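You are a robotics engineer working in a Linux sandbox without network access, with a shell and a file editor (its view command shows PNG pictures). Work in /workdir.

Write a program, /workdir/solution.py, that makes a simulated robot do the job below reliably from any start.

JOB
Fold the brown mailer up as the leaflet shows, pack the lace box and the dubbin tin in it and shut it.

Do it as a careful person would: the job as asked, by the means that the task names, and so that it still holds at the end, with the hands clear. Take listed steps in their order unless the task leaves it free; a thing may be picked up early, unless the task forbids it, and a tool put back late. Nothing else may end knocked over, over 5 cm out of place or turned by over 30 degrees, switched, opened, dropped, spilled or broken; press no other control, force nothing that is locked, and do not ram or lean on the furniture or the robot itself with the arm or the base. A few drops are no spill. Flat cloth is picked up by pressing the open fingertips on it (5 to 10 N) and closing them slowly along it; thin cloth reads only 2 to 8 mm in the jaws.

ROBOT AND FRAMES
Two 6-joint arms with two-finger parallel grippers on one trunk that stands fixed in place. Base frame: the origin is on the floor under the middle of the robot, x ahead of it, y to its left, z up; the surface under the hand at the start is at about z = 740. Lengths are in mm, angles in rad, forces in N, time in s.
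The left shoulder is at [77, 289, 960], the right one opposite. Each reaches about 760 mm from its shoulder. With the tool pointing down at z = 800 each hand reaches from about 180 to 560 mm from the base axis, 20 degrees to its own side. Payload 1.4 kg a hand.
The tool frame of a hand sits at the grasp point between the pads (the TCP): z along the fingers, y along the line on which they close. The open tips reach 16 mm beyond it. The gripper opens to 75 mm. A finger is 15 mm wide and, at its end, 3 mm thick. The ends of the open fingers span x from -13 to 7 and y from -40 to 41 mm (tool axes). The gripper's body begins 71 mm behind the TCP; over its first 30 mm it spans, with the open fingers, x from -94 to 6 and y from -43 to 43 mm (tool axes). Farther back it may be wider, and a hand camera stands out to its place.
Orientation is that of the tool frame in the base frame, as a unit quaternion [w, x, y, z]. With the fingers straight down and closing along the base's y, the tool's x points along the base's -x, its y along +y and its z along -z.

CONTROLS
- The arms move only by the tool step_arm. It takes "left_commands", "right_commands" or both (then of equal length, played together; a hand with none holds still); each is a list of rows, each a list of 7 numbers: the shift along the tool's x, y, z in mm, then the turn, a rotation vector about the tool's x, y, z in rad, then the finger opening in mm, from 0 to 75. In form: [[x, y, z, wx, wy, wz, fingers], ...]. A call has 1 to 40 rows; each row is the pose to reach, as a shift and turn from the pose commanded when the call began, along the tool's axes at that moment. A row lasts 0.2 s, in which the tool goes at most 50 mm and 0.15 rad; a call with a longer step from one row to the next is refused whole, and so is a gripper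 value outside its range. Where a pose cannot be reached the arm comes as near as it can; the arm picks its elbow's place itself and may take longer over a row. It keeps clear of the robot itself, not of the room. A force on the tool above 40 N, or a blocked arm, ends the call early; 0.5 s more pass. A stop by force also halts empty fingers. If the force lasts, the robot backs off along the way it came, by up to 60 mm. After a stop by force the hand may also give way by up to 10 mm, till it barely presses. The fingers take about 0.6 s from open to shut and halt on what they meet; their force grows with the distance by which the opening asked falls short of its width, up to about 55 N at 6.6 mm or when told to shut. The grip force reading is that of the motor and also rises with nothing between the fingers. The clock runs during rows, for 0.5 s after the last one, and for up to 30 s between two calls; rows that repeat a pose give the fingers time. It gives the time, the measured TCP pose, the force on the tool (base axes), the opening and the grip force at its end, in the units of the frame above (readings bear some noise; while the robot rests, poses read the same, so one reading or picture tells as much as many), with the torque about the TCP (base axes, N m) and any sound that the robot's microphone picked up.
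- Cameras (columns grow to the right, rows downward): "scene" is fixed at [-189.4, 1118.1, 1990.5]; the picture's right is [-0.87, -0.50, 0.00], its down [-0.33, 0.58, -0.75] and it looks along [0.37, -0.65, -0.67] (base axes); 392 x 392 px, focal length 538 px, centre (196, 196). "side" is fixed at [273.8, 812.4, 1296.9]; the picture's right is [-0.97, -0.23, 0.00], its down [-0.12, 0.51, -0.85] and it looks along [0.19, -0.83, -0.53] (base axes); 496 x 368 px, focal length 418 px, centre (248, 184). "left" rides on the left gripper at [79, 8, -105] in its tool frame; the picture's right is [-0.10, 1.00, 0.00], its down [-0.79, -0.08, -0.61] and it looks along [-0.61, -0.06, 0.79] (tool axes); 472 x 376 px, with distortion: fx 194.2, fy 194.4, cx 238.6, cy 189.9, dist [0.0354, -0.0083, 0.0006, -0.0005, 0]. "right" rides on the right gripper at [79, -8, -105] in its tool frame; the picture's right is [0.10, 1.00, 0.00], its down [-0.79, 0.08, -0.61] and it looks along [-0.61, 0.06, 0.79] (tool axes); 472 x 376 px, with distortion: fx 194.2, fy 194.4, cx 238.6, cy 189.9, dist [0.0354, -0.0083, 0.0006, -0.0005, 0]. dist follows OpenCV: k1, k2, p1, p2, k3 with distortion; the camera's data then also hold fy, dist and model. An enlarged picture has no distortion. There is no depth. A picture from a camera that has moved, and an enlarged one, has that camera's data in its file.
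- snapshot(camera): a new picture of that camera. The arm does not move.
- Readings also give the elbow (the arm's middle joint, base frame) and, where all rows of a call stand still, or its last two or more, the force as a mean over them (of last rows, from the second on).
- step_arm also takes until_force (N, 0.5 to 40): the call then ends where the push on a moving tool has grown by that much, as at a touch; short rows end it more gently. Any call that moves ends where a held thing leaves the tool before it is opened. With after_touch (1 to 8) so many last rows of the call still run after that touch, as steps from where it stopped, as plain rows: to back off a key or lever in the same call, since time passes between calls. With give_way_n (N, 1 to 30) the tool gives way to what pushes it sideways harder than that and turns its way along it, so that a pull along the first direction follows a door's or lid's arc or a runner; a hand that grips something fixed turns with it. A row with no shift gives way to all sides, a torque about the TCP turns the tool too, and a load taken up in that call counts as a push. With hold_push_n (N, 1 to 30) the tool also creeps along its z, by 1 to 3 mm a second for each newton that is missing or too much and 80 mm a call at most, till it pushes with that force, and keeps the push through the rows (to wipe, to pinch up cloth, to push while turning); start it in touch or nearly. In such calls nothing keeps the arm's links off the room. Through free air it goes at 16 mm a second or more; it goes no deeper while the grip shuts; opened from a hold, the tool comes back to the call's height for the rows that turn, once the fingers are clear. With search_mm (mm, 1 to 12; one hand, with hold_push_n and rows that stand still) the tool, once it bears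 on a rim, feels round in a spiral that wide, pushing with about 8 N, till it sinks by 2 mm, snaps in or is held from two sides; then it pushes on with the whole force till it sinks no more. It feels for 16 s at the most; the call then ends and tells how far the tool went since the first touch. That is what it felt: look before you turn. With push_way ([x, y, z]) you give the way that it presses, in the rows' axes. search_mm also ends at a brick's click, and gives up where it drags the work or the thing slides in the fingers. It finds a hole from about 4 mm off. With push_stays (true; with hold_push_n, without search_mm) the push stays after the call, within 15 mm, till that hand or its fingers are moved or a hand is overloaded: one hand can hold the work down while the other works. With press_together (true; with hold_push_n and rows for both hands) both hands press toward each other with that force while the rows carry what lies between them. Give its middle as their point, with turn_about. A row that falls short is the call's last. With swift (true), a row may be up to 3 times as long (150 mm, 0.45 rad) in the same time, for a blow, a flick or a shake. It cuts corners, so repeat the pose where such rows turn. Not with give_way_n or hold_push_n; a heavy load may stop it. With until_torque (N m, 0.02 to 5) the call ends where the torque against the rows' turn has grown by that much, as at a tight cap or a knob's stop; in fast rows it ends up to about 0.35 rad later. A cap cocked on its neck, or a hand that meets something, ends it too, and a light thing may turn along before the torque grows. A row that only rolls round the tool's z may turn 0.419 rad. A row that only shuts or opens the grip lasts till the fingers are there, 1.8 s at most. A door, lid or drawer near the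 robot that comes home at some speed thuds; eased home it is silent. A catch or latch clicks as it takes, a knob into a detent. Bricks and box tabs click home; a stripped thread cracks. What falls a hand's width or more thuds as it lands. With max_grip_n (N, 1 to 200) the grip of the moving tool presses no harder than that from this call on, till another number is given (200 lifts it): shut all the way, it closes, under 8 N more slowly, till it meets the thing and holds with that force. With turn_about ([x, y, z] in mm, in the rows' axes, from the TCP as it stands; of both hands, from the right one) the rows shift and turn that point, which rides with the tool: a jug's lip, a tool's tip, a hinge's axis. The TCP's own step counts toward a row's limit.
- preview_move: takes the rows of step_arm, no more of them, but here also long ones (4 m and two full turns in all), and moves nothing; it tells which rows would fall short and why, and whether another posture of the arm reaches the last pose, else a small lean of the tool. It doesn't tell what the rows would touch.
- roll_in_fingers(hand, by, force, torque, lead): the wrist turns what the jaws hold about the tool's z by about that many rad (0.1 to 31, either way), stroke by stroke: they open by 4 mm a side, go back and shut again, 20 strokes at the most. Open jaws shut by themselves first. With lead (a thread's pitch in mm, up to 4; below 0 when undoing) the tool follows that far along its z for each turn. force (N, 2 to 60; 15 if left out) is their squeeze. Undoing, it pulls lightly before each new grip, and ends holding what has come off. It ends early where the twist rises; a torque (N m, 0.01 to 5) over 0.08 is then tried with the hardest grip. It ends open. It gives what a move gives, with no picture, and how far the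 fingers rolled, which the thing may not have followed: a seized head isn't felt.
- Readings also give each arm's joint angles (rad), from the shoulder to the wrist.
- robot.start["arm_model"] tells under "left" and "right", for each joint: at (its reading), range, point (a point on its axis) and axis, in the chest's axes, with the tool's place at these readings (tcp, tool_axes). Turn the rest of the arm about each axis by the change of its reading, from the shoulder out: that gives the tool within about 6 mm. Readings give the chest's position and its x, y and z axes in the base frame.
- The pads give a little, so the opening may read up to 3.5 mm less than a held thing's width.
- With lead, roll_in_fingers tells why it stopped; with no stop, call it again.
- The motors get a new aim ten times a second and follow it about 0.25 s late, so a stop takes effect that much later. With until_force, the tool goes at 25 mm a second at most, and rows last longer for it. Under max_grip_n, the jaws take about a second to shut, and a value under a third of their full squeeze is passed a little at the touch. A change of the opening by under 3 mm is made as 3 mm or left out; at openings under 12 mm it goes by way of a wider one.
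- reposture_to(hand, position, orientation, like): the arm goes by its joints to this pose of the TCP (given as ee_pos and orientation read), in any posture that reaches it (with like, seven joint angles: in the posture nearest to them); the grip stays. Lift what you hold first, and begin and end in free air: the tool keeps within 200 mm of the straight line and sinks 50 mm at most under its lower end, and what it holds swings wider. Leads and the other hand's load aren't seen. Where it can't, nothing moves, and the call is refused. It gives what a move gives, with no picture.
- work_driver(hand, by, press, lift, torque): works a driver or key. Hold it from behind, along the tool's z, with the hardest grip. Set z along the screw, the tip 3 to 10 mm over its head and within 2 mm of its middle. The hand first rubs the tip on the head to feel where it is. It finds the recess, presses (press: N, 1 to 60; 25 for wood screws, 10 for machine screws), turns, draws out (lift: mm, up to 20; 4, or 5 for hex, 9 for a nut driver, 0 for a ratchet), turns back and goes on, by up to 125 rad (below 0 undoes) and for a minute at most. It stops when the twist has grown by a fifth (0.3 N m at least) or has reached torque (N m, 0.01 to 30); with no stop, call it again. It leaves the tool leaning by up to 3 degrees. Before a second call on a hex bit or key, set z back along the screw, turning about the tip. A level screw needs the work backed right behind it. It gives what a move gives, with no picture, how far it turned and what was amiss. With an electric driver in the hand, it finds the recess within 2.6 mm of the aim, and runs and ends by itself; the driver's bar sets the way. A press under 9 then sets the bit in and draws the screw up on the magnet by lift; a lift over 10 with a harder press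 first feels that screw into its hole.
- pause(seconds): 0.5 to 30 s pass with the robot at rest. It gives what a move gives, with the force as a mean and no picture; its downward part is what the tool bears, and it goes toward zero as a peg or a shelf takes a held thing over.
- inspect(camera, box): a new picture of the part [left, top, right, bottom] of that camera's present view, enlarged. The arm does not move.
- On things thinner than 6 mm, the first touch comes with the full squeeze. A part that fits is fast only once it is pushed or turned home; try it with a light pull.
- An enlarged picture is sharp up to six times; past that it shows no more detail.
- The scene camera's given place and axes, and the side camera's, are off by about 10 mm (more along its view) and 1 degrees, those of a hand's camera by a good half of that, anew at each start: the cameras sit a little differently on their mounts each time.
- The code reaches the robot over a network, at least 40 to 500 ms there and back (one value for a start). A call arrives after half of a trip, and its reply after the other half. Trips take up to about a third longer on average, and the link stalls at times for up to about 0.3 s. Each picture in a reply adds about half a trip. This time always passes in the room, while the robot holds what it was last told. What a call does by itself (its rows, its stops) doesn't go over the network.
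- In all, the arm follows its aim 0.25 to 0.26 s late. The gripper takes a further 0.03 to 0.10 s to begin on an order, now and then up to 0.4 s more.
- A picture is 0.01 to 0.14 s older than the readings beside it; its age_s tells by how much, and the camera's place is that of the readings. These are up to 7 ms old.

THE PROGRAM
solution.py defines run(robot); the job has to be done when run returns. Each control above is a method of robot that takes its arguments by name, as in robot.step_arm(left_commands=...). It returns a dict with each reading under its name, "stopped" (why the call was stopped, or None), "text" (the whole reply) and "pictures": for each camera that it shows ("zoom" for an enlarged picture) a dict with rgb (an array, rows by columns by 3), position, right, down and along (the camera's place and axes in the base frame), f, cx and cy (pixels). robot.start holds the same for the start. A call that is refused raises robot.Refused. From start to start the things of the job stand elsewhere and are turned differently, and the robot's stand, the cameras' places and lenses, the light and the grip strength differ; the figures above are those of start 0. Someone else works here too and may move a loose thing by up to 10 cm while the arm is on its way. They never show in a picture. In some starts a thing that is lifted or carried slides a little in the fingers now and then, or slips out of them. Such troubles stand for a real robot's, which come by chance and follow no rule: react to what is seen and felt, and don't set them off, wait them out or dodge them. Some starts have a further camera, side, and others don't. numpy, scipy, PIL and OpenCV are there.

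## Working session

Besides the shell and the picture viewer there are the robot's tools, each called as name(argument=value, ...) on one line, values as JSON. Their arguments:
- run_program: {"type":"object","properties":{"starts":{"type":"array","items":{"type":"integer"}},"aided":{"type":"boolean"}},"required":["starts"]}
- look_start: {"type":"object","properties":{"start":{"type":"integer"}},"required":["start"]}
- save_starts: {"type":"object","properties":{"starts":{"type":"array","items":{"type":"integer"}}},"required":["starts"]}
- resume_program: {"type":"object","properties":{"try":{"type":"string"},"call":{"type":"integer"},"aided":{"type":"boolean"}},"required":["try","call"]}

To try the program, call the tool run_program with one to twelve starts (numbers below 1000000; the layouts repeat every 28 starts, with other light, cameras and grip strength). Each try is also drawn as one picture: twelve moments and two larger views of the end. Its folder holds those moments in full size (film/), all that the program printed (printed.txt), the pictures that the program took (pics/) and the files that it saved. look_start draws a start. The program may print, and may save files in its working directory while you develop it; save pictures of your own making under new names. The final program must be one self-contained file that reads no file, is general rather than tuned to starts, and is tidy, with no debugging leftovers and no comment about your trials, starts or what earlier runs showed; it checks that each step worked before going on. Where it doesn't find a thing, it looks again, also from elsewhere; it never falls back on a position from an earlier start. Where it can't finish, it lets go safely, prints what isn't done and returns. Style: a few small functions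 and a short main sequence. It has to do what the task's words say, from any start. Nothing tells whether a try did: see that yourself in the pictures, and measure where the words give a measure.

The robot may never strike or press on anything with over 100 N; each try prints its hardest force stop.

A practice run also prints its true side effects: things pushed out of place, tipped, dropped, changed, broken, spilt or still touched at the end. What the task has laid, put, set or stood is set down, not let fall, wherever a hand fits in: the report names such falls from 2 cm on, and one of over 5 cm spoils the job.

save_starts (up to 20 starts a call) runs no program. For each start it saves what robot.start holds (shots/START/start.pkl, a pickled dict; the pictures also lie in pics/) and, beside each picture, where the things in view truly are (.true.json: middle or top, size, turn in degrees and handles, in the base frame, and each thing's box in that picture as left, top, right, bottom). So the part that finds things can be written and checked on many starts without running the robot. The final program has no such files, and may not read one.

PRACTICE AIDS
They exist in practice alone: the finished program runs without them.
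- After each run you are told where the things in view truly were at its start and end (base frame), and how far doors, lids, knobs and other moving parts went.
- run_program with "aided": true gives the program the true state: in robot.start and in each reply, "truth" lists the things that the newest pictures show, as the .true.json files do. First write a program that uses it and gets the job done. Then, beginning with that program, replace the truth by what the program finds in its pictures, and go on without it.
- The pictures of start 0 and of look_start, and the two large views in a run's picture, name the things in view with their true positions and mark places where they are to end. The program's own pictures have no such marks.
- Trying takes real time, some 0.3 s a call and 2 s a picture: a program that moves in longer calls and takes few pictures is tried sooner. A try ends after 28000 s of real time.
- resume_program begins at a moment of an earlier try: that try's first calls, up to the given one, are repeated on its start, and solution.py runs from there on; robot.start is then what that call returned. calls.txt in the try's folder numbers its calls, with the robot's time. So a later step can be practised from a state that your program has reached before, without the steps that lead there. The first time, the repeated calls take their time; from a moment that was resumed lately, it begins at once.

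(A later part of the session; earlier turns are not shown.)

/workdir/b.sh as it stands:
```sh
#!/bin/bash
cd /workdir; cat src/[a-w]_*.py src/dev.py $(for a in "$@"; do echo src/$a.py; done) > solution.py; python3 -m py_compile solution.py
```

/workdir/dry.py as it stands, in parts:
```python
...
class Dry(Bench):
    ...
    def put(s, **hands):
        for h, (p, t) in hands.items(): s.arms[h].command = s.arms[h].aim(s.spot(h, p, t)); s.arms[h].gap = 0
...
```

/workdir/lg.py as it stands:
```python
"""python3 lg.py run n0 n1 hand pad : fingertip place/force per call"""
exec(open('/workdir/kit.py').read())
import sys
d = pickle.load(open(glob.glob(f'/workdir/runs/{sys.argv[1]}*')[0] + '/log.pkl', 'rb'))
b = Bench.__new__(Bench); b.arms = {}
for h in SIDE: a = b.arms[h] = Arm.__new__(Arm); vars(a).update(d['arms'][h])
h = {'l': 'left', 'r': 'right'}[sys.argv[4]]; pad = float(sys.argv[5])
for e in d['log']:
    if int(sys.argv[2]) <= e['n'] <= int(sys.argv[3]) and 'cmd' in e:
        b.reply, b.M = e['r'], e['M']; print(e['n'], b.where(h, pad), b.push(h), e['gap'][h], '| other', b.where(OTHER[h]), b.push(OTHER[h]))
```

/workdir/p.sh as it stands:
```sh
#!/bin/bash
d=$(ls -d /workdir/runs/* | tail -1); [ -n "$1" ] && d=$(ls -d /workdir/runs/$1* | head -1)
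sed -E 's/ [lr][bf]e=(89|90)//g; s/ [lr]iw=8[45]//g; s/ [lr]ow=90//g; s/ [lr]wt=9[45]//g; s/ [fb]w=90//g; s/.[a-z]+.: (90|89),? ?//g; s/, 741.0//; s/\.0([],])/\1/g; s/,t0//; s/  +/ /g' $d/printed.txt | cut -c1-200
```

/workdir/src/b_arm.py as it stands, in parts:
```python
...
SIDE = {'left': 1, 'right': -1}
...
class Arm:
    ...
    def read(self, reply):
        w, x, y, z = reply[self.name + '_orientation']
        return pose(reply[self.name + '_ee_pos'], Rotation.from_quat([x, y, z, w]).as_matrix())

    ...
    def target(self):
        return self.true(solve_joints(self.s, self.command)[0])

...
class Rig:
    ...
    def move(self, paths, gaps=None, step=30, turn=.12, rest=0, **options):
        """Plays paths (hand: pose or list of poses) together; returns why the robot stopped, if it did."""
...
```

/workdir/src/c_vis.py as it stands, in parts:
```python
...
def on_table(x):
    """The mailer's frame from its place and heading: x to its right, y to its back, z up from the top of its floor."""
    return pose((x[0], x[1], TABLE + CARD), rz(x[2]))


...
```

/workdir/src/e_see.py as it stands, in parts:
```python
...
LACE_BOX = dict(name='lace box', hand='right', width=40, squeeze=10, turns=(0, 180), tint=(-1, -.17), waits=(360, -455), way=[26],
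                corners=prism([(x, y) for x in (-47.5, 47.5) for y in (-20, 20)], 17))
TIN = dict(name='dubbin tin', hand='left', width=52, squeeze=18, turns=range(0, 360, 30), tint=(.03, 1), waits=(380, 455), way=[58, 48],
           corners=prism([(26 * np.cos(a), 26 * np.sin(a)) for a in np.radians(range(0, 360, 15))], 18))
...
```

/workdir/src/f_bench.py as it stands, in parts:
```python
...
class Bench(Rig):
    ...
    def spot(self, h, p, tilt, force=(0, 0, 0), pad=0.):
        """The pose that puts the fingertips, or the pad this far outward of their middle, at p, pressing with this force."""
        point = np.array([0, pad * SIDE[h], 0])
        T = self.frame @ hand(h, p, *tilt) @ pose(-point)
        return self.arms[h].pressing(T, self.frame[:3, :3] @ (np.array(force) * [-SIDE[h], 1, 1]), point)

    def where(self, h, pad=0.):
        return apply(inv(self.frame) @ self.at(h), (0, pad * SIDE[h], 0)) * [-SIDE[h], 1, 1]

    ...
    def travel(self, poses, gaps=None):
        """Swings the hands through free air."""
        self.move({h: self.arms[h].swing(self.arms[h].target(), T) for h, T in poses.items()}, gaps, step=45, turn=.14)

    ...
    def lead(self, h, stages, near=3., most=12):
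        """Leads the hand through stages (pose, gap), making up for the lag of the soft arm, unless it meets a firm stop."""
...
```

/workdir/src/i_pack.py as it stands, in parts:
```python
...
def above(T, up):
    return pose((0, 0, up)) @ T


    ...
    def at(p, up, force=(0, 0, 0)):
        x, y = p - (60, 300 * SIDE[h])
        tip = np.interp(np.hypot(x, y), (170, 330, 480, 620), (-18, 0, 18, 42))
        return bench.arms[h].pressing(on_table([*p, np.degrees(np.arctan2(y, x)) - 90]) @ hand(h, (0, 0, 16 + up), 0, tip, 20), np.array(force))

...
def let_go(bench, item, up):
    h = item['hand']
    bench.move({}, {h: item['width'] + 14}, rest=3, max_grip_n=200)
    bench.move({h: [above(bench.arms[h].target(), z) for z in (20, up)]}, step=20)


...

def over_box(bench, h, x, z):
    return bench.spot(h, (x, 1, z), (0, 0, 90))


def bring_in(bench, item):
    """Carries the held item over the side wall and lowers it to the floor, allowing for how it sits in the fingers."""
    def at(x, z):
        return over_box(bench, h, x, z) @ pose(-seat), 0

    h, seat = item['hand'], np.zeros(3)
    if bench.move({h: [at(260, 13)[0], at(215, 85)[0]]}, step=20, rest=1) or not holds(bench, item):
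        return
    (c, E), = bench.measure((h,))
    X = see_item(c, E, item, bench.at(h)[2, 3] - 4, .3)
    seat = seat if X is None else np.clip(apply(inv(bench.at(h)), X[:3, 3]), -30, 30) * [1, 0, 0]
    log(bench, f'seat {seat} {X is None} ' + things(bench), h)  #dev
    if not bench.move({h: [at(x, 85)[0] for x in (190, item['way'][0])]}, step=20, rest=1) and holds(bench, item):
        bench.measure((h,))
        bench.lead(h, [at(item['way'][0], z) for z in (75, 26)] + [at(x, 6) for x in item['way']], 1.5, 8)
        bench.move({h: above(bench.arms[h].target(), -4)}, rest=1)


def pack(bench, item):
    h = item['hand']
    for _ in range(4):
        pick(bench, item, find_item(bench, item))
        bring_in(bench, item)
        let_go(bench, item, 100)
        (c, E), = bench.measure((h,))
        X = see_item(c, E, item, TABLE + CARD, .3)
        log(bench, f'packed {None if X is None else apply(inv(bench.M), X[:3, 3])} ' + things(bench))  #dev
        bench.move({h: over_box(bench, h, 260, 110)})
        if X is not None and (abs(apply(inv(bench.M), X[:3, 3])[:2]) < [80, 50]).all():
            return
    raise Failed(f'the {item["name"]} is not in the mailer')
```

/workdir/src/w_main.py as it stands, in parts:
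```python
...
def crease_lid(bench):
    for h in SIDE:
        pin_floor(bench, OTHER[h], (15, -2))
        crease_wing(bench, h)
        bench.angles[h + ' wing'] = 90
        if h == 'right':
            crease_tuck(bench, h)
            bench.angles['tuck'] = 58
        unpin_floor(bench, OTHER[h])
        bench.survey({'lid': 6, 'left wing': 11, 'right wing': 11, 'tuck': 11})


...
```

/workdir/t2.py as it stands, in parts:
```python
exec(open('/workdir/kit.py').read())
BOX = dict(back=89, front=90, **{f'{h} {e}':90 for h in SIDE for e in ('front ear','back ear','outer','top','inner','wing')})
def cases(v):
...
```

```bash
cd /workdir && ./p.sh | cut -c1-170 | head -210
```

```text
== make_room 0 0 cpu 1
 blank 0.74 [352. 116.] -52.0
 bearings 8 8 [379.3 112.3] -55.39463374165114 [0.4 0.4 0.7 0.4 0.6 0.7 0.5 0.9 0.3 0.6 0.4 0.5 0.4 0.4 0.5 0.6]
pick [ 364.9 -335.1] (array([ 365.5, -334. ]), 107) lac[363, -327, 748],-73 inM[ 359.7 -260.4 5. ] dub[442, 393, 749],23,t0 inM[-184.8 217.3 6. ] #42 M[370, 117],-55,t0 
lead lag[0. 0. 0.] #43 [ 359.4 -265. 27.1] F [-0.4 -0.6 -0.7] g75
lead lag[0. 0. 0.] #44 [ 359.6 -266. 2.4] F [-0.9 -0.1 -0.1] g75
pick [456.9 386.6] (array([456. , 388.1]), 0) lac[358, -448, 748],1 inM[ 455.9 -333.9 5. ] dub[442, 393, 749],23,t0 inM[-184.8 217.3 6. ] #60 M[370, 117],-55,t0 
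lead lag[ 0. 2.2 -0.2] #63 [183.3 220.3 26.3] F [-0.8 2.2 -0.2] g75
lead lag[-1. 1.3 -1.3] #65 [183.3 220.6 1.1] F [ 0.3 -0.4 -1.3] g75
 blank 0.90 [380. 112.] -56.0
lay [ -8.7 -152.1] 55 far 708.0 near 216.0 #76
 blank 0.81 [372. -64.] -52.0
lay [-0.1 22.9] 54 far 708.0 near 216.0 #81
 blank 0.85 [384. -64.] -16.0
lay [-10. 24.2] 17 far 708.0 near 216.0 #86
 blank 0.82 [372. -64.] 0.0
lay [-1.9 24.1] -0 far 708.0 near 216.0 #91
 blank 0.82 [368. -36.] 0.0
lay [ 0.1 -3.5] -0 far 708.0 near 216.0 #96
 bearings 8 8 [369.9 -35.4] 0.4071894925568587 [0.5 0.9 0.5 0.8 0.7 0.9 0.9 0.7 0.5 0.4 0.5 0.7 0.4 0.4 0.3 0.9]
== raise_front_and_back 131 230 cpu 15
 arc 18 [119.5 -32.1 14.4] [-12.8 1.3 1.8]
 arc 36 [113. -31.7 30.3] [-11.6 0.2 -2.1]
 arc 54 [ 68.1 -20. 42. ] [-0.3 0.8 0.3]
 seen #154 [369.9 -35.6] 0.1 s=31.6 {'f': 6} | true M[362, -32],1 fw=11
 arc 18 [103. -28.9 19.4] [-1.6 1.2 4.8]
 seen #161 [369.9 -36.1] -0.1 s=32.4 {'f': 10} | true M[362, -32],1 fw=14
 arc 18 [292.4 0.9 10.6] [-14.9 0.7 2.1]
 arc 36 [286.5 1.7 25.5] [-13.3 -0.9 -2. ]
 arc 54 [245.1 8.5 37.2] [ 0.5 -2.2 0.5]
 seen #185 [370.2 -34. ] 0.8 s=5.5 {'t': 12} | true M[362, -30, 742],1 fw=14 tf=13
pass 1 #200 [ 2.8 -3. 179.5] F [-1.6 2.3 -2.1] g0
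under #202 [114.2 -0.4 17.1] F [ 0. -0.6 -0. ] g0
overfold 7 #213 [13.7 -0.5 21.8] F [-16.7 0.6 -20.1] g0 M[360, -36],1 bw=153 fw=14 l=-60 lbe=-53 rbe=-53 tf=10
held #226 [26.2 -7.4 3.6] F [ -1.1 0.4 -18.8] g0
overfold 5 #237 [ 17.4 -26. 18.3] F [-9.2 -0.2 -9.7] g0 M[360, -35],1 bw=85 fw=160 l=-32 lbe=-27 lfe=-74 rbe=-27 rfe=-74
 seen #242 [363.3 -40.7] 0.1 s=1.7 {'b': 87, 'l': -37, 'f': 94} | true M[360, -35],1 bw=85 fw=95 l=-32 lbe=-27 lfe=-41 rbe=-27 rfe=-41 tf=10
pinched #245 [-61.1 -34.5 36.8] F [ 0.6 0.4 -0.6] g3
 seen #251 [379.6 -2.9] -88.8 s=0.7 {'b': 82, 'l': -34, 'f': 107} | true M[372, 2],-88 lbe=-27 lfe=-41 rbe=-27 rfe=-41 row=1
== turn_ears_in 251 429 cpu 18
-1 ear half #262 [130.5 -43.2 14.3] F [-0.1 1.3 -1.2] g0
-1 ear #264 [ 59.6 -34.7 16.3] F [-1.1 -0.6 -0.2] g0 M[372, 2],-88 bw=82 fw=87 l=-32 lbe=-27 lfe=150 rbe=-27 rfe=-41 row=1
-1 ear off #265 [178.2 -10. 120.7] F [ 0.4 1.2 -0.2] g0
1 ear half #267 [132. 45.2 14.1] F [-1. -2.3 0.5] g0
1 ear #269 [56.4 36.3 18.4] F [-0.5 0.6 -0.1] g0 M[372, 2],-88 bw=78 fw=87 l=-32 lbe=149 lfe=86 rbe=-27 rfe=-41 row=1
1 ear off #270 [179.9 10.4 118.1] F [ 0.2 0.1 -0.2] g0
-1 ear half #284 [130.3 -45.6 13.9] F [-0.8 0.2 -0.1] g0
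-1 ear #286 [ 58.7 -36.9 16.9] F [-0.8 0.6 -1.1] g0 M[372, 2],-88 bw=78 fw=87 l=-32 lbe=86 lfe=86 rbe=-27 rfe=152
-1 ear off #287 [178.7 -13.2 119.7] F [0.5 1.3 0.1] g0
1 ear half #289 [132.3 44.8 13.5] F [-0.8 -2.8 0.9] g0
1 ear #291 [56.7 35. 17.8] F [-0.6 1. -0.2] g0 M[372, 2],-88 bw=77 fw=85 l=-32 lbe=86 lfe=86 rbe=148 rfe=87
1 ear off #292 [180.1 10.1 116.8] F [-0.9 -0.6 0.5] g0
== lock_sides 292 525 cpu 18
 arc 18 [224.9 -18.4 14.6] [-14.7 0.3 -0.6]
 arc 36 [217.5 -18.4 31.4] [-11. 0.9 -3.6]
 arc 54 [183.7 -12.3 41.4] [-3.2 1.3 -0.1]
 seen #301 [378.9 0.5] -88.2 s=2.3 {'ri': 17} | true M[373, 6],-88 bw=77 fw=85 l=-32 lbe=85 lfe=86 rbe=85 rfe=87 riw=12 row=2 rwt=4
nudge #303 [ 71.9 -60.3 45.7] F [-0.5 0.8 -0.4] g0
nudged #305 [169.4 -91.2 108.5] F [-0.3 0. 0.4] g0 M[373, 6],-88 bw=77 l=-32 lbe=85 lfe=86 rbe=85 rfe=87 riw=12 row=2 rwt=4
nudge #307 [121.8 103.1 122.1] F [-0.8 -3.1 -0.3] g0
nudged #309 [190.8 133. 133.4] F [ 0.9 1.7 -0. ] g0 M[373, 6],-88 bw=87 l=-27 lbe=85 lfe=86 rbe=85 rfe=87 rlw=2 row=2
side up #314 [128.3 -10.9 85.9] F [-1.4 0.2 0.7] g40 M[373, 6],-88 bw=86 l=-27 lbe=85 lfe=86 rbe=86 rfe=88 riw=19 rlw=2 row=65 rwt=10
jaw 100 85 lag[-1.4 1.3 1. ] #316 [100.3 -10.6 84.5] F [-1.3 0.4 -0.4] g40
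jaw 88 82 lag[-1.4 1.3 1. ] #317 [88.2 -8.6 83. ] F [-2.5 -1.3 -2.6] g40
jaw 80 75 lag[-1.4 1.3 1. ] #318 [ 80.9 -10. 75.2] F [-3.1 0.8 -4.8] g40
jaw 76 66 lag[-1.4 1.3 1. ] #319 [76.2 -8.9 65.6] F [-1.4 0.1 -4.8] g40
jaw 73 58 lag[-1.4 1.3 1. ] #320 [71.9 -9. 58.6] F [-0.9 0.5 -3.8] g40
jaw 71 51 lag[-1.4 1.3 1. ] #321 [70. -9.2 51.8] F [-0.9 0. -2.9] g37
jaw 71 43 lag[-1.4 1.3 1. ] #322 [69.6 -7.5 44.5] F [ 0.8 -2.3 -2.3] g32
STOP 323 stopped in row 2 (right hand): the held thing left the tool; the commanded pose is now the measured one
jaw 73 34 lag[ 1.2 -1.1 0.4] #325 [70.8 -8.6 32.4] F [ 0.5 -1.3 -1.6] g29
jaw 72 26 lag[ 6.5 -2.4 -2.3] #328 [70.4 -7.6 26.5] F [ 2. -1.5 -1.6] g33
jaw 70 19 lag[ 6.5 -2.4 -2.3] #329 [68.9 -9.8 19.9] F [ 1.1 2.6 -2.1] g36
pinched #330 [94.2 -9.4 20. ] F [-0.8 0.4 3.8] g8
grip 200 #331 [93.9 -9.2 20.2] F [ 0.8 2.7 -25.6] g8
grip 26 #332 [94.4 -9.3 19.6] F [ -0. 2.3 -22.5] g9
 # 333 heard: click, click
grip 19 #333 [94.5 -9.2 19.1] F [ -0.1 1.8 -23.4] g9
press 0 #338 [76.7 -1.1 60.6] F [ 0.1 1.3 -0.4] g0
press 10 #339 [77.5 1.2 58.4] F [-0.3 -1.1 -8.5] g0
press 20 #340 [77.1 0.5 57.2] F [ 2.3 -0.8 -14.3] g0
press 25 #341 [77.3 0.8 57.2] F [ 2.2 -0.7 -18.4] g0
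side 2 clicks #343 [150.3 0.2 118.1] F [-0.7 0.3 0.8] g0 M[372, 6],-88 bw=88 fw=88 l=-28 lbe=85 lfe=86 rlw=1
 seen #348 [379.2 2.1] -88.8 s=0.6 {'l': -31} | true M[372, 6],-88 lbe=85 lfe=86 rlw=1
 arc 18 [225.5 -19.5 13.6] [-13.4 1.6 -2.4]
 arc 36 [218.2 -18.4 30.9] [-10.9 0.5 -2.9]
 arc 54 [208.9 -19.5 43.2] [-10.3 1.8 -6.3]
 seen #367 [379.2 0.2] -88.8 s=2.2 {'li': 11} | true M[372, 4],-88 bw=88 fw=88 lbe=85 lfe=86 liw=10 lwt=-1
side up #372 [126.8 -9. 86.9] F [-1.4 1.2 0.1] g40 M[373, 2],-88 bw=88 fw=88 lbe=87 lfe=87 liw=19 low=66 lwt=7
jaw 100 85 lag[-1.4 -0. 1.9] #374 [100. -8.9 84.7] F [-0.9 -1.1 0.1] g40
jaw 88 82 lag[-3.8 1.6 6.3] #377 [ 88.8 -10.9 79.9] F [-2.6 0.9 -0.5] g40
jaw 80 75 lag[-3.8 1.6 6.3] #378 [ 80.8 -10.3 74.4] F [-4.4 0.2 -4.3] g40
jaw 76 66 lag[-3.8 1.6 6.3] #379 [ 76.2 -10.8 66.5] F [-1.8 1.5 -5.3] g40
jaw 73 58 lag[-0.4 0.6 3.3] #382 [72. -7.9 59.6] F [ 0.6 -1.3 -2.5] g40
jaw 71 51 lag[0.4 0.7 1. ] #384 [70.3 -9.6 52.2] F [ 0.5 -0.9 -3.2] g37
jaw 71 43 lag[ 4.6 -3.9 -1.6] #387 [69.1 -7.2 44.4] F [ 2.8 -2.4 -2.3] g34
jaw 73 34 lag[ 9.6 -6. -4.7] #390 [71.2 -8.7 34.8] F [ 2. -1.2 -3. ] g30
jaw 72 26 lag[ 9.6 -6. -4.7] #391 [ 71.3 -12. 24.9] F [ 1.8 0.5 -0. ] g33
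jaw 70 19 lag[ 9.6 -6. -4.7] #392 [ 70.7 -12.2 17.1] F [ 0.6 -0.2 -1.9] g36
pinched #393 [ 95.8 -12. 16.7] F [-0.7 0.7 8.3] g8
grip 200 #394 [ 95.1 -10.6 17.7] F [ -1. 3. -22.5] g8
grip 26 #395 [ 95. -10.7 17.1] F [ 0.2 2.1 -20.2] g9
grip 19 #396 [ 94.8 -10.7 16.9] F [ 0.4 0.7 -18.5] g9
 # 397 heard: click, click
grip 13 #397 [ 94.8 -10.9 15.4] F [ 0.8 0.3 -13.9] g9
press 0 #402 [75.7 -0.9 60.7] F [-1.1 0.2 -1.6] g0
press 10 #403 [77. -1.1 57.1] F [-0.7 1.2 -8.6] g0
press 20 #404 [77.1 -0.2 56.5] F [ 1.6 0.7 -15.5] g0
side 2 clicks #406 [150. 0.9 117.6] F [-0.1 -0.5 0.2] g0 M[373, 5],-88 bw=89 fw=89 liw=86 lwt=93
 seen #411 [380.5 -0.4] -89.3 s=0.6 {'l': -29} | true M[373, 5],-88 liw=86 lwt=93 rlw=1
== crease_lid 411 706 cpu 21
lead lag[ 2.1 -6.4 7.1] #425 [119.7 101.5 107.5] F [-0.9 3.5 2.3] g56
lead lag[-5.5 -5.8 7.7] #428 [109.3 94.1 117.9] F [-2.1 -3.1 1.6] g56
lead lag[ 0.9 -4.8 5.9] #431 [ 92.8 83.3 118.1] F [-0.6 0.8 -0.3] g56
lead lag[ 0.9 -4.8 5.9] #432 [ 77.3 80.6 117.3] F [-1.4 2.2 -1. ] g56
lead lag[ 0.9 -4.8 5.9] #433 [ 69.8 73.5 117.6] F [-3.3 -1.2 -0.8] g40
lead lag[ 0.9 -4.8 5.9] #434 [ 54.8 75.1 116.9] F [-2.6 -0.5 -0.3] g32
pinched #436 [ 54. 81.7 113.4] F [-0.1 -1.5 -0.8] g13 M[374, 5],-88 bw=91 fw=89 l=-27 llw=163 lwt=93 tf=10
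wing off #439 [189.5 77.9 126.5] F [ 0. -0.3 0.2] g48 M[374, 5],-88 bw=91 fw=89 liw=86 llw=95
 seen #443 [381.6 -0.2] -89.4 s=0.7 {'l': -26, 'lw': 97, 'rw': 1, 't': 16} | true M[374, 5],-88 liw=86 llw=95 lwt=93 rlw=1
lead lag[-3.3 4.6 2.4] #456 [122.9 106. 109.1] F [-3. -2.7 -0.4] g56
lead lag[-4.8 5.3 6.5] #459 [109.6 91.3 115.5] F [-1.4 -3. 1.6] g56
lead lag[-2.4 5.5 5.2] #461 [ 93.8 81. 118.9] F [-2.2 1.3 0.4] g56
lead lag[0.8 5.1 3. ] #463 [ 76.6 80.2 116.5] F [-1.2 2.6 -1. ] g56
lead lag[0.8 5.1 3. ] #464 [ 70.5 73.9 117.7] F [-2.4 -2.8 -0.7] g40
lead lag[0.8 5.1 3. ] #465 [ 54.4 75.1 118. ] F [-2. -1. 0.3] g34
pinched #467 [ 56.1 80.5 115. ] F [0.4 2.1 0.4] g15 M[374, 5],-88 l=-26 liw=86 lwt=93 rlw=161 tf=10
wing off #470 [189. 76.7 127.8] F [ 0.3 -1. 0.3] g48 M[374, 5],-88 liw=86 lwt=93 rlw=93
gripped #473 [ 64.1 116.8 189.9] F [-0.7 -0.8 0.2] g2
folded #475 [ 63.1 103.7 167.8] F [-3.1 2.4 -5.5] g3 M[374, 5],-88 bw=87 l=-32 liw=86 lwt=93 rlw=94 tf=104
tuck off #479 [141.8 79.1 222. ] F [ 0.2 -0.1 0.7] g40 M[374, 5],-88 bw=89 liw=86 lwt=93
 seen #483 [381.5 1.6] -88.5 s=0.6 {'l': -27, 'lw': 98, 'rw': 96, 't': 47} | true M[374, 5],-88 liw=86 llw=95 lwt=93 rlw=93
== pack_both 483 818 cpu 23
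pick [ 356.5 -455.1] (array([ 358.7, -454.6]), 180) lac[358, -448, 748],1 inM[452.2 -31.8 5. ] dub[366, 460, 749],23,t0 inM[-455. 7.9 6. ] #487 M[374, 5],-88,t0 bw=89 l=-
lead lag[0. 0. 0.] #488 [455.6 -35.2 27.8] F [ 0.5 -0.1 -0.1] g75
lead lag[0. 0. 0.] #489 [456.4 -34. 2.5] F [-0.1 0. -0.4] g75
 seen #493 [382.7 1.4] -86.7 s=41.0 {} | true M[374, 5],-88 liw=86 llw=95 lwt=93 rlw=93
seat [0.5 0. 0. ] False lac[382, -210, 830],92 inM[215.1 0.5 87. ] dub[366, 460, 749],23,t0 inM[-455. 7.9 6. ] #493 [215.1 -7.4 83.6] F [ 0.1 -0.7 -0. ] g39
 seen #495 [384.3 0.1] -87.9 s=0.7 {} | true M[375, 5],-87 bw=89 l=-28 llw=95 lwt=93 rlw=94 tf=58
lead lag[ 0.4 1.5 -0.4] #497 [25.9 0.8 74.6] F [-2. 2.3 -0.1] g39
lead lag[-0.5 0.6 -1.5] #499 [25.2 0.5 24.6] F [ 0.8 -1.7 0.4] g39
lead lag[-8.9 -8.1 -2.6] #502 [21.5 3.6 6.4] F [ 3.1 -3. -4.7] g39
 seen #506 [383.7 -1. ] -88.0 s=0.8 {} | true M[375, 4],-87 bw=89 l=-28 llw=95 lwt=93 rlw=93 tf=58
packed [22.1 4.5 0. ] lac[379, -18, 751],93 inM[22.2 2.8 8. ] dub[366, 460, 749],23,t0 inM[-455.8 14.9 6. ] #506
pick [381.4 458.4] (array([380.7, 455.2]), 0) lac[379, -18, 751],93 inM[22.2 2.8 8. ] dub[366, 460, 749],23,t0 inM[-455.8 14.9 6. ] #511 M[375, 4],-87,t0 bw=89 l=-28 llw=
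lead lag[0. 0. 0.] #512 [457.1 12.5 26.9] F [-0.5 0.1 -0.5] g75
lead lag[0. 0. 0.] #513 [456.3 12.8 1. ] F [ 0.4 0.9 -0.8] g75
 seen #517 [382.9 -1.4] -88.4 s=3.5 {} | true M[375, 4],-87 liw=86 llw=95 lwt=93 rlw=93
seat [-0.9 -0. 0. ] False lac[379, -18, 751],93 inM[22.2 2.8 8. ] dub[364, 221, 832],-95,t0 inM[-217.3 0.4 89. ] #517 [215.4 0.7 83.3] F [ 0.7 -2.2 0.9] g51
 seen #519 [386.3 -4. ] -89.3 s=0.8 {} | true M[377, 2],-89 bw=89 l=-29 liw=86 llw=95 lwt=93 rlw=93 tf=58
lead lag[ 1. -0. 1.] #521 [58.7 0.9 74.1] F [-0.5 0.2 0.9] g51
lead lag[ 1. -0. 1.] #522 [58.7 1. 26.5] F [-0.4 -0.1 0.4] g51
lead lag[ 1. -0. 1.] #523 [57.9 1.5 7.1] F [0.3 0.3 0.3] g51
lead lag[ 1. -0. 1.] #524 [48.5 1.9 5.1] F [-1.8 1.3 -0.1] g51
 seen #528 [385.7 -4.9] -89.4 s=0.8 {} | true M[377, 2],-88 bw=89 l=-29 liw=86 llw=95 lwt=93 rlw=93 tf=56
packed [-45.4 3.9 0. ] lac[381, -22, 751],92 inM[24.1 3.2 8. ] dub[379, 52, 752],-96,t0 inM[-49.9 3.7 9. ] #528
== shut 529 885 cpu 24
 seen #532 [386.3 1.5] -89.4 s=0.7 {'l': -26, 'rw': 100, 't': 47} | true M[378, 6],-88 liw=86 llw=76 lwt=93 rlw=93
lid -20 #546 [ 50.2 97.9 144.5] F [-0.5 -1.7 0.7] g0
lid 0 #547 [ 50.4 67.4 151.8] F [-0.2 -3.1 -0.1] g0
lid 15 #548 [ 51.1 43.8 149.9] F [-1.4 -2.7 -0.9] g0
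lid 30 #549 [ 50.5 24.7 144. ] F [-0.2 -3.3 -0.1] g0
lid 45 #550 [ 50. -2.2 128.6] F [0. 0.1 0.6] g0
lid 60 #551 [ 51.2 -17.5 111. ] F [-0.2 -1.9 0.1] g0
let go #553 [130.3 20.9 157.5] F [0.4 1.7 0.1] g0 M[319, 1],-113 bw=91 l=4 liw=86 llw=76 lwt=93 rlw=93 tf=56
lead lag[ 1.6 -6.7 -3.2] #557 [-34.8 -9.3 151.4] F [ 1.7 0.7 -3.1] g75
lead lag[-7. 0.3 -0.7] #560 [-32.7 -25.4 118.7] F [ 0.5 -2. -0.7] g75
lead lag[-1.4 2. -0.9] #563 [-33.5 -24.9 110.2] F [-1.5 1.6 0.2] g69
STOP 564 stopped in row 2 (right hand): the held thing left the tool; the commanded pose is now the measured one
lead lag[-1.4 2. -0.9] #564 [-31.5 -21.8 108. ] F [-1.5 -0.1 -0.1] g55
lead lag[-2.7 3.1 -3. ] #566 [-31.7 -20.7 107.3] F [ 1. -0.3 -5.5] g55
lead lag[-14. 1.4 -14. ] #569 [-33.8 -21.2 101. ] F [ 3.1 -0.2 -11.3] g55
turned #572 [-34.3 -2.3 112.6] F [ -4. 1.9 -13.4] g50 M[326, -12, 744],-99,t1 bw=91 l=18 llw=76 rlw=93 tf=71
press 80 0 #574 [-39. -3.1 103. ] F [ -0.1 0.8 -16.4] g71
press 90 3 #575 [-39.6 -1.1 99.7] F [ 1.8 9.3 -30.8] g71
STOP 576 stopped in row 5 (right hand): the force on the tool passed its limit at 44 N (the readings are from after the stop); the commanded pose is now the measured one
press 90 12 #576 [-41.3 6.6 106.1] F [ 0.3 4.4 -11.3] g71
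off #578 [-12.6 -65.9 136.1] F [0.1 0.3 0.3] g70 M[295, -31],-90 bw=91 l=6 liw=86 llw=76 rlw=93 tf=62
 seen #582 [415. -0.7] -76.2 s=10.4 {} | true M[386, -91, 764],-163,t22 bw=89 l=-5 llw=76 rlw=93 tf=65
END 582 953 lac[366, -115, 768],22,t22 inM[26.1 17.1 25. ] dub[451, -106, 762],-163,t22 inM[-57.8 33.3 19. ]
```

View /workdir/runs/060_start1/film.png

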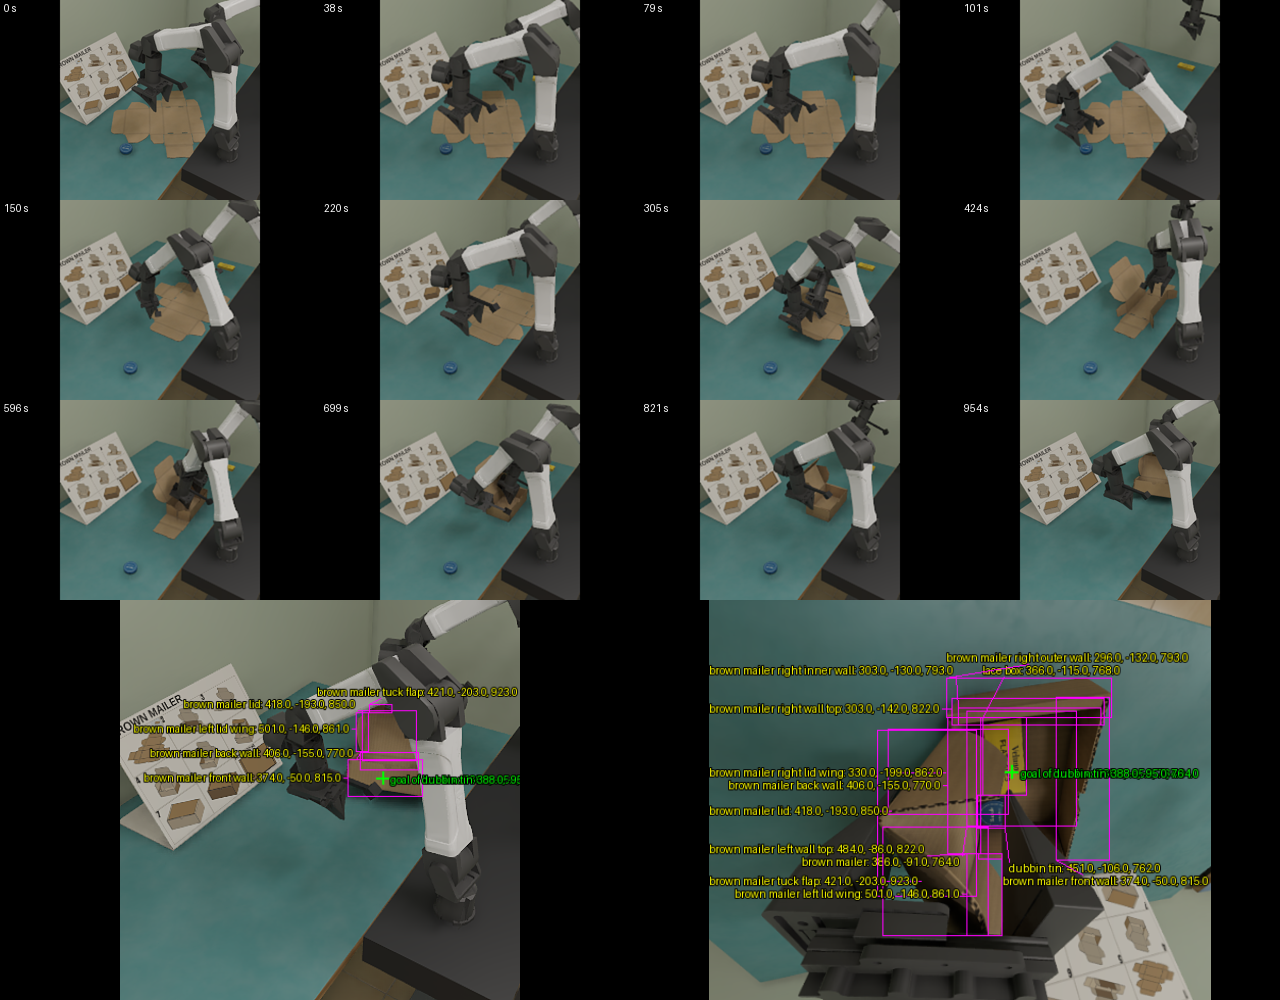

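```bash
cd /workdir && python3 lg.py 060 533 556 r 0; ls runs/060*/pics | wc -l; ls -l --time-style=full-iso runs/060*/pics/*.png | awk '{print $7, $9}' | sed 's/runs.*pics.//' | cut -c1-8,19- | awk 'NR%5==0' | tr '\n' ';'; head -5 runs/060*/calls.txt; cat kit.py; nproc; ps aux --sort=-%cpu | head -5
```

```text
533 [207.1 -30.3 128.4] [ 0.3 -0.1  0.2] 54 | other [ 95.4   0.1 105.1] [-0.4  0.5 -1.4]
534 [206.8 -30.7 128.5] [ 1.1  0.7 -0.2] 54 | other [95.6 -0.7 71.7] [-0.1 -0.1 -0.8]
535 [207.3 -30.9 128.3] [-0.3  1.   0.5] 54 | other [95.5 -0.2 63.3] [-1.6 -0.2 -0.8]
536 [207.  -30.5 128.4] [0.6 0.2 0.2] 54 | other [94.2  0.  63.1] [-0.5 -0.8 -3.6]
537 [207.3 -30.3 128.3] [-0.5 -0.2 -0. ] 54 | other [94.3  0.1 63.1] [-2.   0.4 -6.4]
538 [206.8 -29.9 128.5] [ 1.  -0.8 -0. ] 54 | other [94.5  1.  63.2] [-4.  -1.1 -9.6]
539 [207.3 -30.  128.4] [-0.6 -0.7 -0.3] 54 | other [94.5  0.6 62.7] [ -3.5   0.2 -10.8]
540 [207.1 -30.4 128.3] [ 0.1 -0.   0.3] 54 | other [94.2  0.8 63.1] [ -5.4  -0.1 -14.4]
541 [207.1 -30.2 128.5] [-0.1 -0.4 -0.6] 54 | other [94.   0.1 63.1] [ -3.4   0.6 -16. ]
542 [207.  -30.5 129.1] [ 0.1  0.6 -1. ] 54 | other [93.9  0.8 63.3] [ -3.7  -0.1 -17.3]
543 [207.2 -30.3 129. ] [-0.1  0.1 -0.1] 54 | other [93.   0.4 63.6] [ -5.2  -0.3 -21.3]
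544 [149.6 126.7 128.9] [ 1.4  3.4 -0.2] 0 | other [93.4  0.4 63.3] [ -6.1  -1.2 -20.3]
545 [ 49.9 126.4 128.3] [ 0.4 -1.4  0.3] 0 | other [93.4  0.2 63.1] [ -6.1  -0.7 -19.9]
546 [ 50.2  97.9 144.5] [-0.5 -1.7  0.7] 0 | other [93.4 -0.1 63. ] [ -5.8  -0.1 -19.6]
547 [ 50.4  67.4 151.8] [-0.2 -3.1 -0.1] 0 | other [93.  -0.1 63.6] [ -4.5   0.1 -21.2]
548 [ 51.1  43.8 149.9] [-1.4 -2.7 -0.9] 0 | other [93.5  1.2 63.8] [ -3.3  -0.7 -19.9]
549 [ 50.5  24.7 144. ] [-0.2 -3.3 -0.1] 0 | other [93.1 -0.9 62.2] [ -1.1  -0.1 -18.3]
550 [ 50.   -2.2 128.6] [0.  0.1 0.6] 0 | other [115.5  -0.6  28.9] [-0.5 -0.8 -0.9]
551 [ 51.2 -17.5 111. ] [-0.2 -1.9  0.1] 0 | other [115.9  -0.7  28.3] [ 0.6 -0.3 -0.2]
552 [130.3  20.9 157.5] [0.4 1.7 0.1] 0 | other [116.2  -1.   27.8] [ 0.4 -1.2 -0.7]
554 [-33.1  15.8 198.2] [-2.1  2.7  1.3] 75 | other [116.8  -2.5  27. ] [-0.6 -0.8  0.5]
555 [-41.8  -6.7 157.1] [ 2.8 -1.3 -5.1] 75.0 | other [116.7  -2.4  27.2] [-0.5 -0.8 -0.5]
556 [-36.3  -9.5 151.9] [ 2.3 -0.7 -4.4] 75.0 | other [116.5  -2.7  27.1] [ 0.7 -0.5  0.5]
216
00:00:00 002_left.png;00:00:00 014_left.png;00:00:00 029_right.png;00:00:00 041_right.png;00:00:00 066_right.png;00:00:00 091_left.png;00:00:00 106_left.png;00:00:00 119_right.png;00:00:00 132_left.png;00:00:00 144_right.png;00:00:00 156_right.png;00:00:00 250_left.png;00:00:00 291_right.png;00:00:00 345_right.png;00:00:00 393_left.png;00:00:00 459_left.png;00:00:00 493_right.png;00:00:00 533_left.png;00:00:00 547_right.png;00:00:00 572_left.png;00:00:00 626_right.png;1 1.4 s step_arm
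2 1.5 s snapshot
3 1.6 s snapshot
4 3.8 s step_arm
5 6.0 s step_arm
import glob, pickle
for f in sorted(glob.glob('/workdir/src/[a-w]_*.py')): exec(compile(open(f).read(), f, 'exec'))
exec(open('/workdir/clear.py').read())
np.set_printoptions(precision=1, suppress=True, linewidth=200)
def Q(h, T): return solve_joints(SIDE[h], T @ inv(TIP))
def test(tag, M, angles, pic=False, lim=25, **hands):
    qs, gaps, mg = {}, {}, []
    for h in SIDE:
        p, a, gap, *c = hands.get(h, ((300, -50, 150), (10,), 0))
        qs[h], m = Q(h, M @ hand(h, p, *a) @ pose(-np.array(c[0] if c else (0, 0, 0)))); gaps[h] = gap
        if h in hands: mg.append(f'{h[0]}{m:.2f}' + ('' if m > .1 else str(qs[h])))
    d = clearances(qs, gaps, M, angles)
    print(tag, *mg, ' '.join(f'{k}={v:.0f}' for k, v in sorted(d.items(), key=lambda kv: kv[1])[:6] if v < lim))
    if pic: draw(qs, gaps, M, angles)
def worst(M, angles, hands, skip=()):
    qs, gaps, m = {}, {}, 99
    for h in SIDE:
        p, a, gap, *c = hands.get(h, ((300, -50, 150), (10,), 0))
        qs[h], mg = Q(h, M @ hand(h, p, *a) @ pose(-np.array(c[0] if c else (0, 0, 0)))); gaps[h] = gap
        if h in hands: m = min(m, mg * 100)
    d = clearances(qs, gaps, M, angles); d['reach'] = m
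    for k in d:
        if 'finger-table' in k: d[k] *= 2
    return min((v, k) for k, v in d.items() if not any(s in k for s in skip))
def search(cases, x0, lo, hi, n=150, skip=(), seed=0, cap=30):
    """cases(x) -> list of (M, angles, hands)"""
    rng = np.random.default_rng(seed); lo, hi = np.array(lo, float), np.array(hi, float)
    def f(x, bar=-1e9):
        w = (99, '')
        for c in cases(x):
            w = min(w, worst(*c, skip))
            if w[0] <= bar: break
        return w
    x = np.array(x0, float); b = f(x)
    for i in range(n):
        if b[0] >= cap: break
        y = np.clip(x + (hi - lo) * rng.normal(size=len(x)) * rng.choice([.05, .15, .4]) * (rng.random(len(x)) < .6), lo, hi); v = f(y, b[0])
        if v[0] > b[0]: x, b = y, v
    print(np.round(x), f'{b[0]:.0f}', b[1]); return x
2
USER       PID %CPU %MEM    VSZ   RSS TTY      STAT START   TIME COMMAND
root         1  0.2  0.3  65896 13848 ?        S<Ll Jan01   2:22 /process_api --firecracker-init --addr 0.0.0.0:2024 --max-ws-buffer-size 32768 --block-local-connections --log-vsock-port 5002 --control-vsock-port 5001 --listen-vsock-port 2024 --tcp-readiness-only --auth-required
root      8018  0.1  0.0      0     0 ?        I    04:52   0:00 [kdamond.0]
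root      8019  0.1  0.0      0     0 ?        I    04:52   0:00 [kworker/0:2-mm_percpu_wq]
```

```bash
cd /workdir && python3 - <<'EOF'
p='src/i_pack.py'; s=open(p).read()
s=s.replace('''def over_box(bench, h, x, z):
    return bench.spot(h, (x, 1, z), (0, 0, 90))
''','''def over_box(bench, h, x, z):
    """A place on the way into the mailer; it passes in front of the lid's wing."""
    return bench.spot(h, (x, np.interp(z, (40, 85), (1, -14)), z), (0, 0, 90))
''')
s=s.replace('''bench.lead(h, [at(item['way'][0], z) for z in (75, 26)] + [at(x, 6) for x in item['way']], 1.5, 8)
        bench.move({h: above(bench.arms[h].target(), -4)}, rest=1)''','''bench.lead(h, [at(item['way'][0], z) for z in (70, 32)] + [at(x, 11) for x in item['way']], 1.5, 8)
        bench.move({h: above(bench.arms[h].target(), -8)}, step=4, rest=1)''')
s=s.replace('''        let_go(bench, item, 100)
''','''        let_go(bench, item, 25)
        bench.move({h: [over_box(bench, h, bench.where(h)[0], z) for z in (45, 85, 100)]}, {h: 20}, step=20, rest=1)
''')
s=s.replace("over_box(bench, h, 260, 110)","over_box(bench, h, 260, 100)")
s=s.replace("[above(bench.arms[h].target(), z) for z in (20, up)]","above(bench.arms[h].target(), up)")
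open(p,'w').write(s)
EOF
cat > t.py <<'EOF'
exec(open('/workdir/dry.py').read())
BOX = dict(back=89, front=90, **{f'{h} {e}':90 for h in SIDE for e in ('front ear','back ear','outer','top','inner')})
for x in (380,355):
  for item in (LACE_BOX,TIN):
    h=item['hand']; b = Dry(on_table([x,0,-90]),0); b.put(left=((200, -30, 130), (15,)), right=((200, -30, 130), (15,)))
    b.sets = [dict(BOX, lid=l, tuck=58,**{'left wing':w,'right wing':w}) for l,w in ((-27,92),(-22,100))]; b.lim=16; b.skip=()
    b.put(**{h:((260,-14,85),(0,0,90))}); b.arms[h].gap=item['width']; x0=item['way'][0]; print(x,item['name'])
    b.move({h:[over_box(b,h,v,85) for v in (215,190,x0)]},step=10)
    b.move({h:[over_box(b,h,x0,z) for z in (70,32,11)]+[over_box(b,h,item['way'][-1],3)]},step=8)
    b.arms[h].gap=item['width']+14
    b.move({h:over_box(b,h,item['way'][-1],28)},step=8)
    b.move({h: [over_box(b, h, item['way'][-1], z) for z in (45, 85, 100)]}, {h: 20}, step=10)
    b.move({h: over_box(b, h, 260, 100)},step=10)
    b.travel({h: b.spot(h, (200, -30, 130), (15,))})
EOF
python3 t.py
```

```text
380 lace box
<module>:8 n25 m0.48 rfinger-right wing=9@18s1
<module>:9 n12 m0.50 rwrist-tuck=-1@8s1 rwrist-left wing=3@11s1 rbody-left wing=9@5s1 rfinger-left wing=9@3s1 rcam-right wing=15@10s0
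<module>:11 n4 m0.62 rwrist-tuck=-1@3s1 rwrist-left wing=4@0s1 rbody-left wing=9@3s1 rfinger-left wing=10@3s1 rfinger-lid=12@0s1
<module>:12 n9 m0.43 rwrist-tuck=0@0s1 rbody-left wing=9@2s1 rfinger-left wing=12@1s1
380 dubbin tin
<module>:8 n22 m0.55 lfinger-left wing=3@17s1
<module>:9 n12 m0.57 lwrist-tuck=-0@6s1 lfinger-lid=11@11s1 lfinger-back=11@11s0 lfinger-front=11@11s0 lfinger-left wing=12@0s1
<module>:11 n4 m0.67 lwrist-tuck=-1@2s1 lfinger-lid=7@0s1 lfinger-back=7@0s0 lfinger-front=7@0s0
<module>:12 n9 m0.48 lwrist-tuck=1@1s1
355 lace box
<module>:8 n25 m0.53 rfinger-right wing=9@18s1
<module>:9 n12 m0.55 rwrist-tuck=0@8s1 rwrist-left wing=2@10s1 rbody-left wing=9@5s1 rfinger-left wing=9@3s1 rcam-right wing=15@10s0
<module>:11 n4 m0.68 rwrist-tuck=-1@3s1 rwrist-left wing=2@0s1 rbody-left wing=9@3s1 rfinger-left wing=10@3s1 rfinger-lid=12@0s1
<module>:12 n9 m0.48 rwrist-tuck=1@0s1 rbody-left wing=9@2s1 rfinger-left wing=12@1s1
355 dubbin tin
<module>:8 n22 m0.59 lfinger-left wing=3@17s1
<module>:9 n12 m0.61 lwrist-tuck=-1@6s1 lfinger-lid=11@11s1 lfinger-back=11@11s0 lfinger-front=11@11s0 lfinger-left wing=12@0s1
<module>:11 n4 m0.73 lwrist-tuck=-1@2s1 lfinger-lid=7@0s1 lfinger-back=7@0s0 lfinger-front=7@0s0
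<module>:12 n9 m0.52 lwrist-tuck=2@1s1
```

```bash
cd /workdir && sed -i 's/np.interp(z, (40, 85), (1, -14))/np.interp(z, (35, 85), (1, -19))/' src/i_pack.py && python3 t.py | grep -v tuck; ./b.sh x_all
```

```text
380 lace box
<module>:8 n25 m0.49 rfinger-right wing=14@15s1
380 dubbin tin
<module>:8 n22 m0.55 lfinger-left wing=8@17s1
355 lace box
<module>:8 n25 m0.54 rfinger-right wing=14@15s1
355 dubbin tin
<module>:8 n22 m0.60 lfinger-left wing=8@17s1
```

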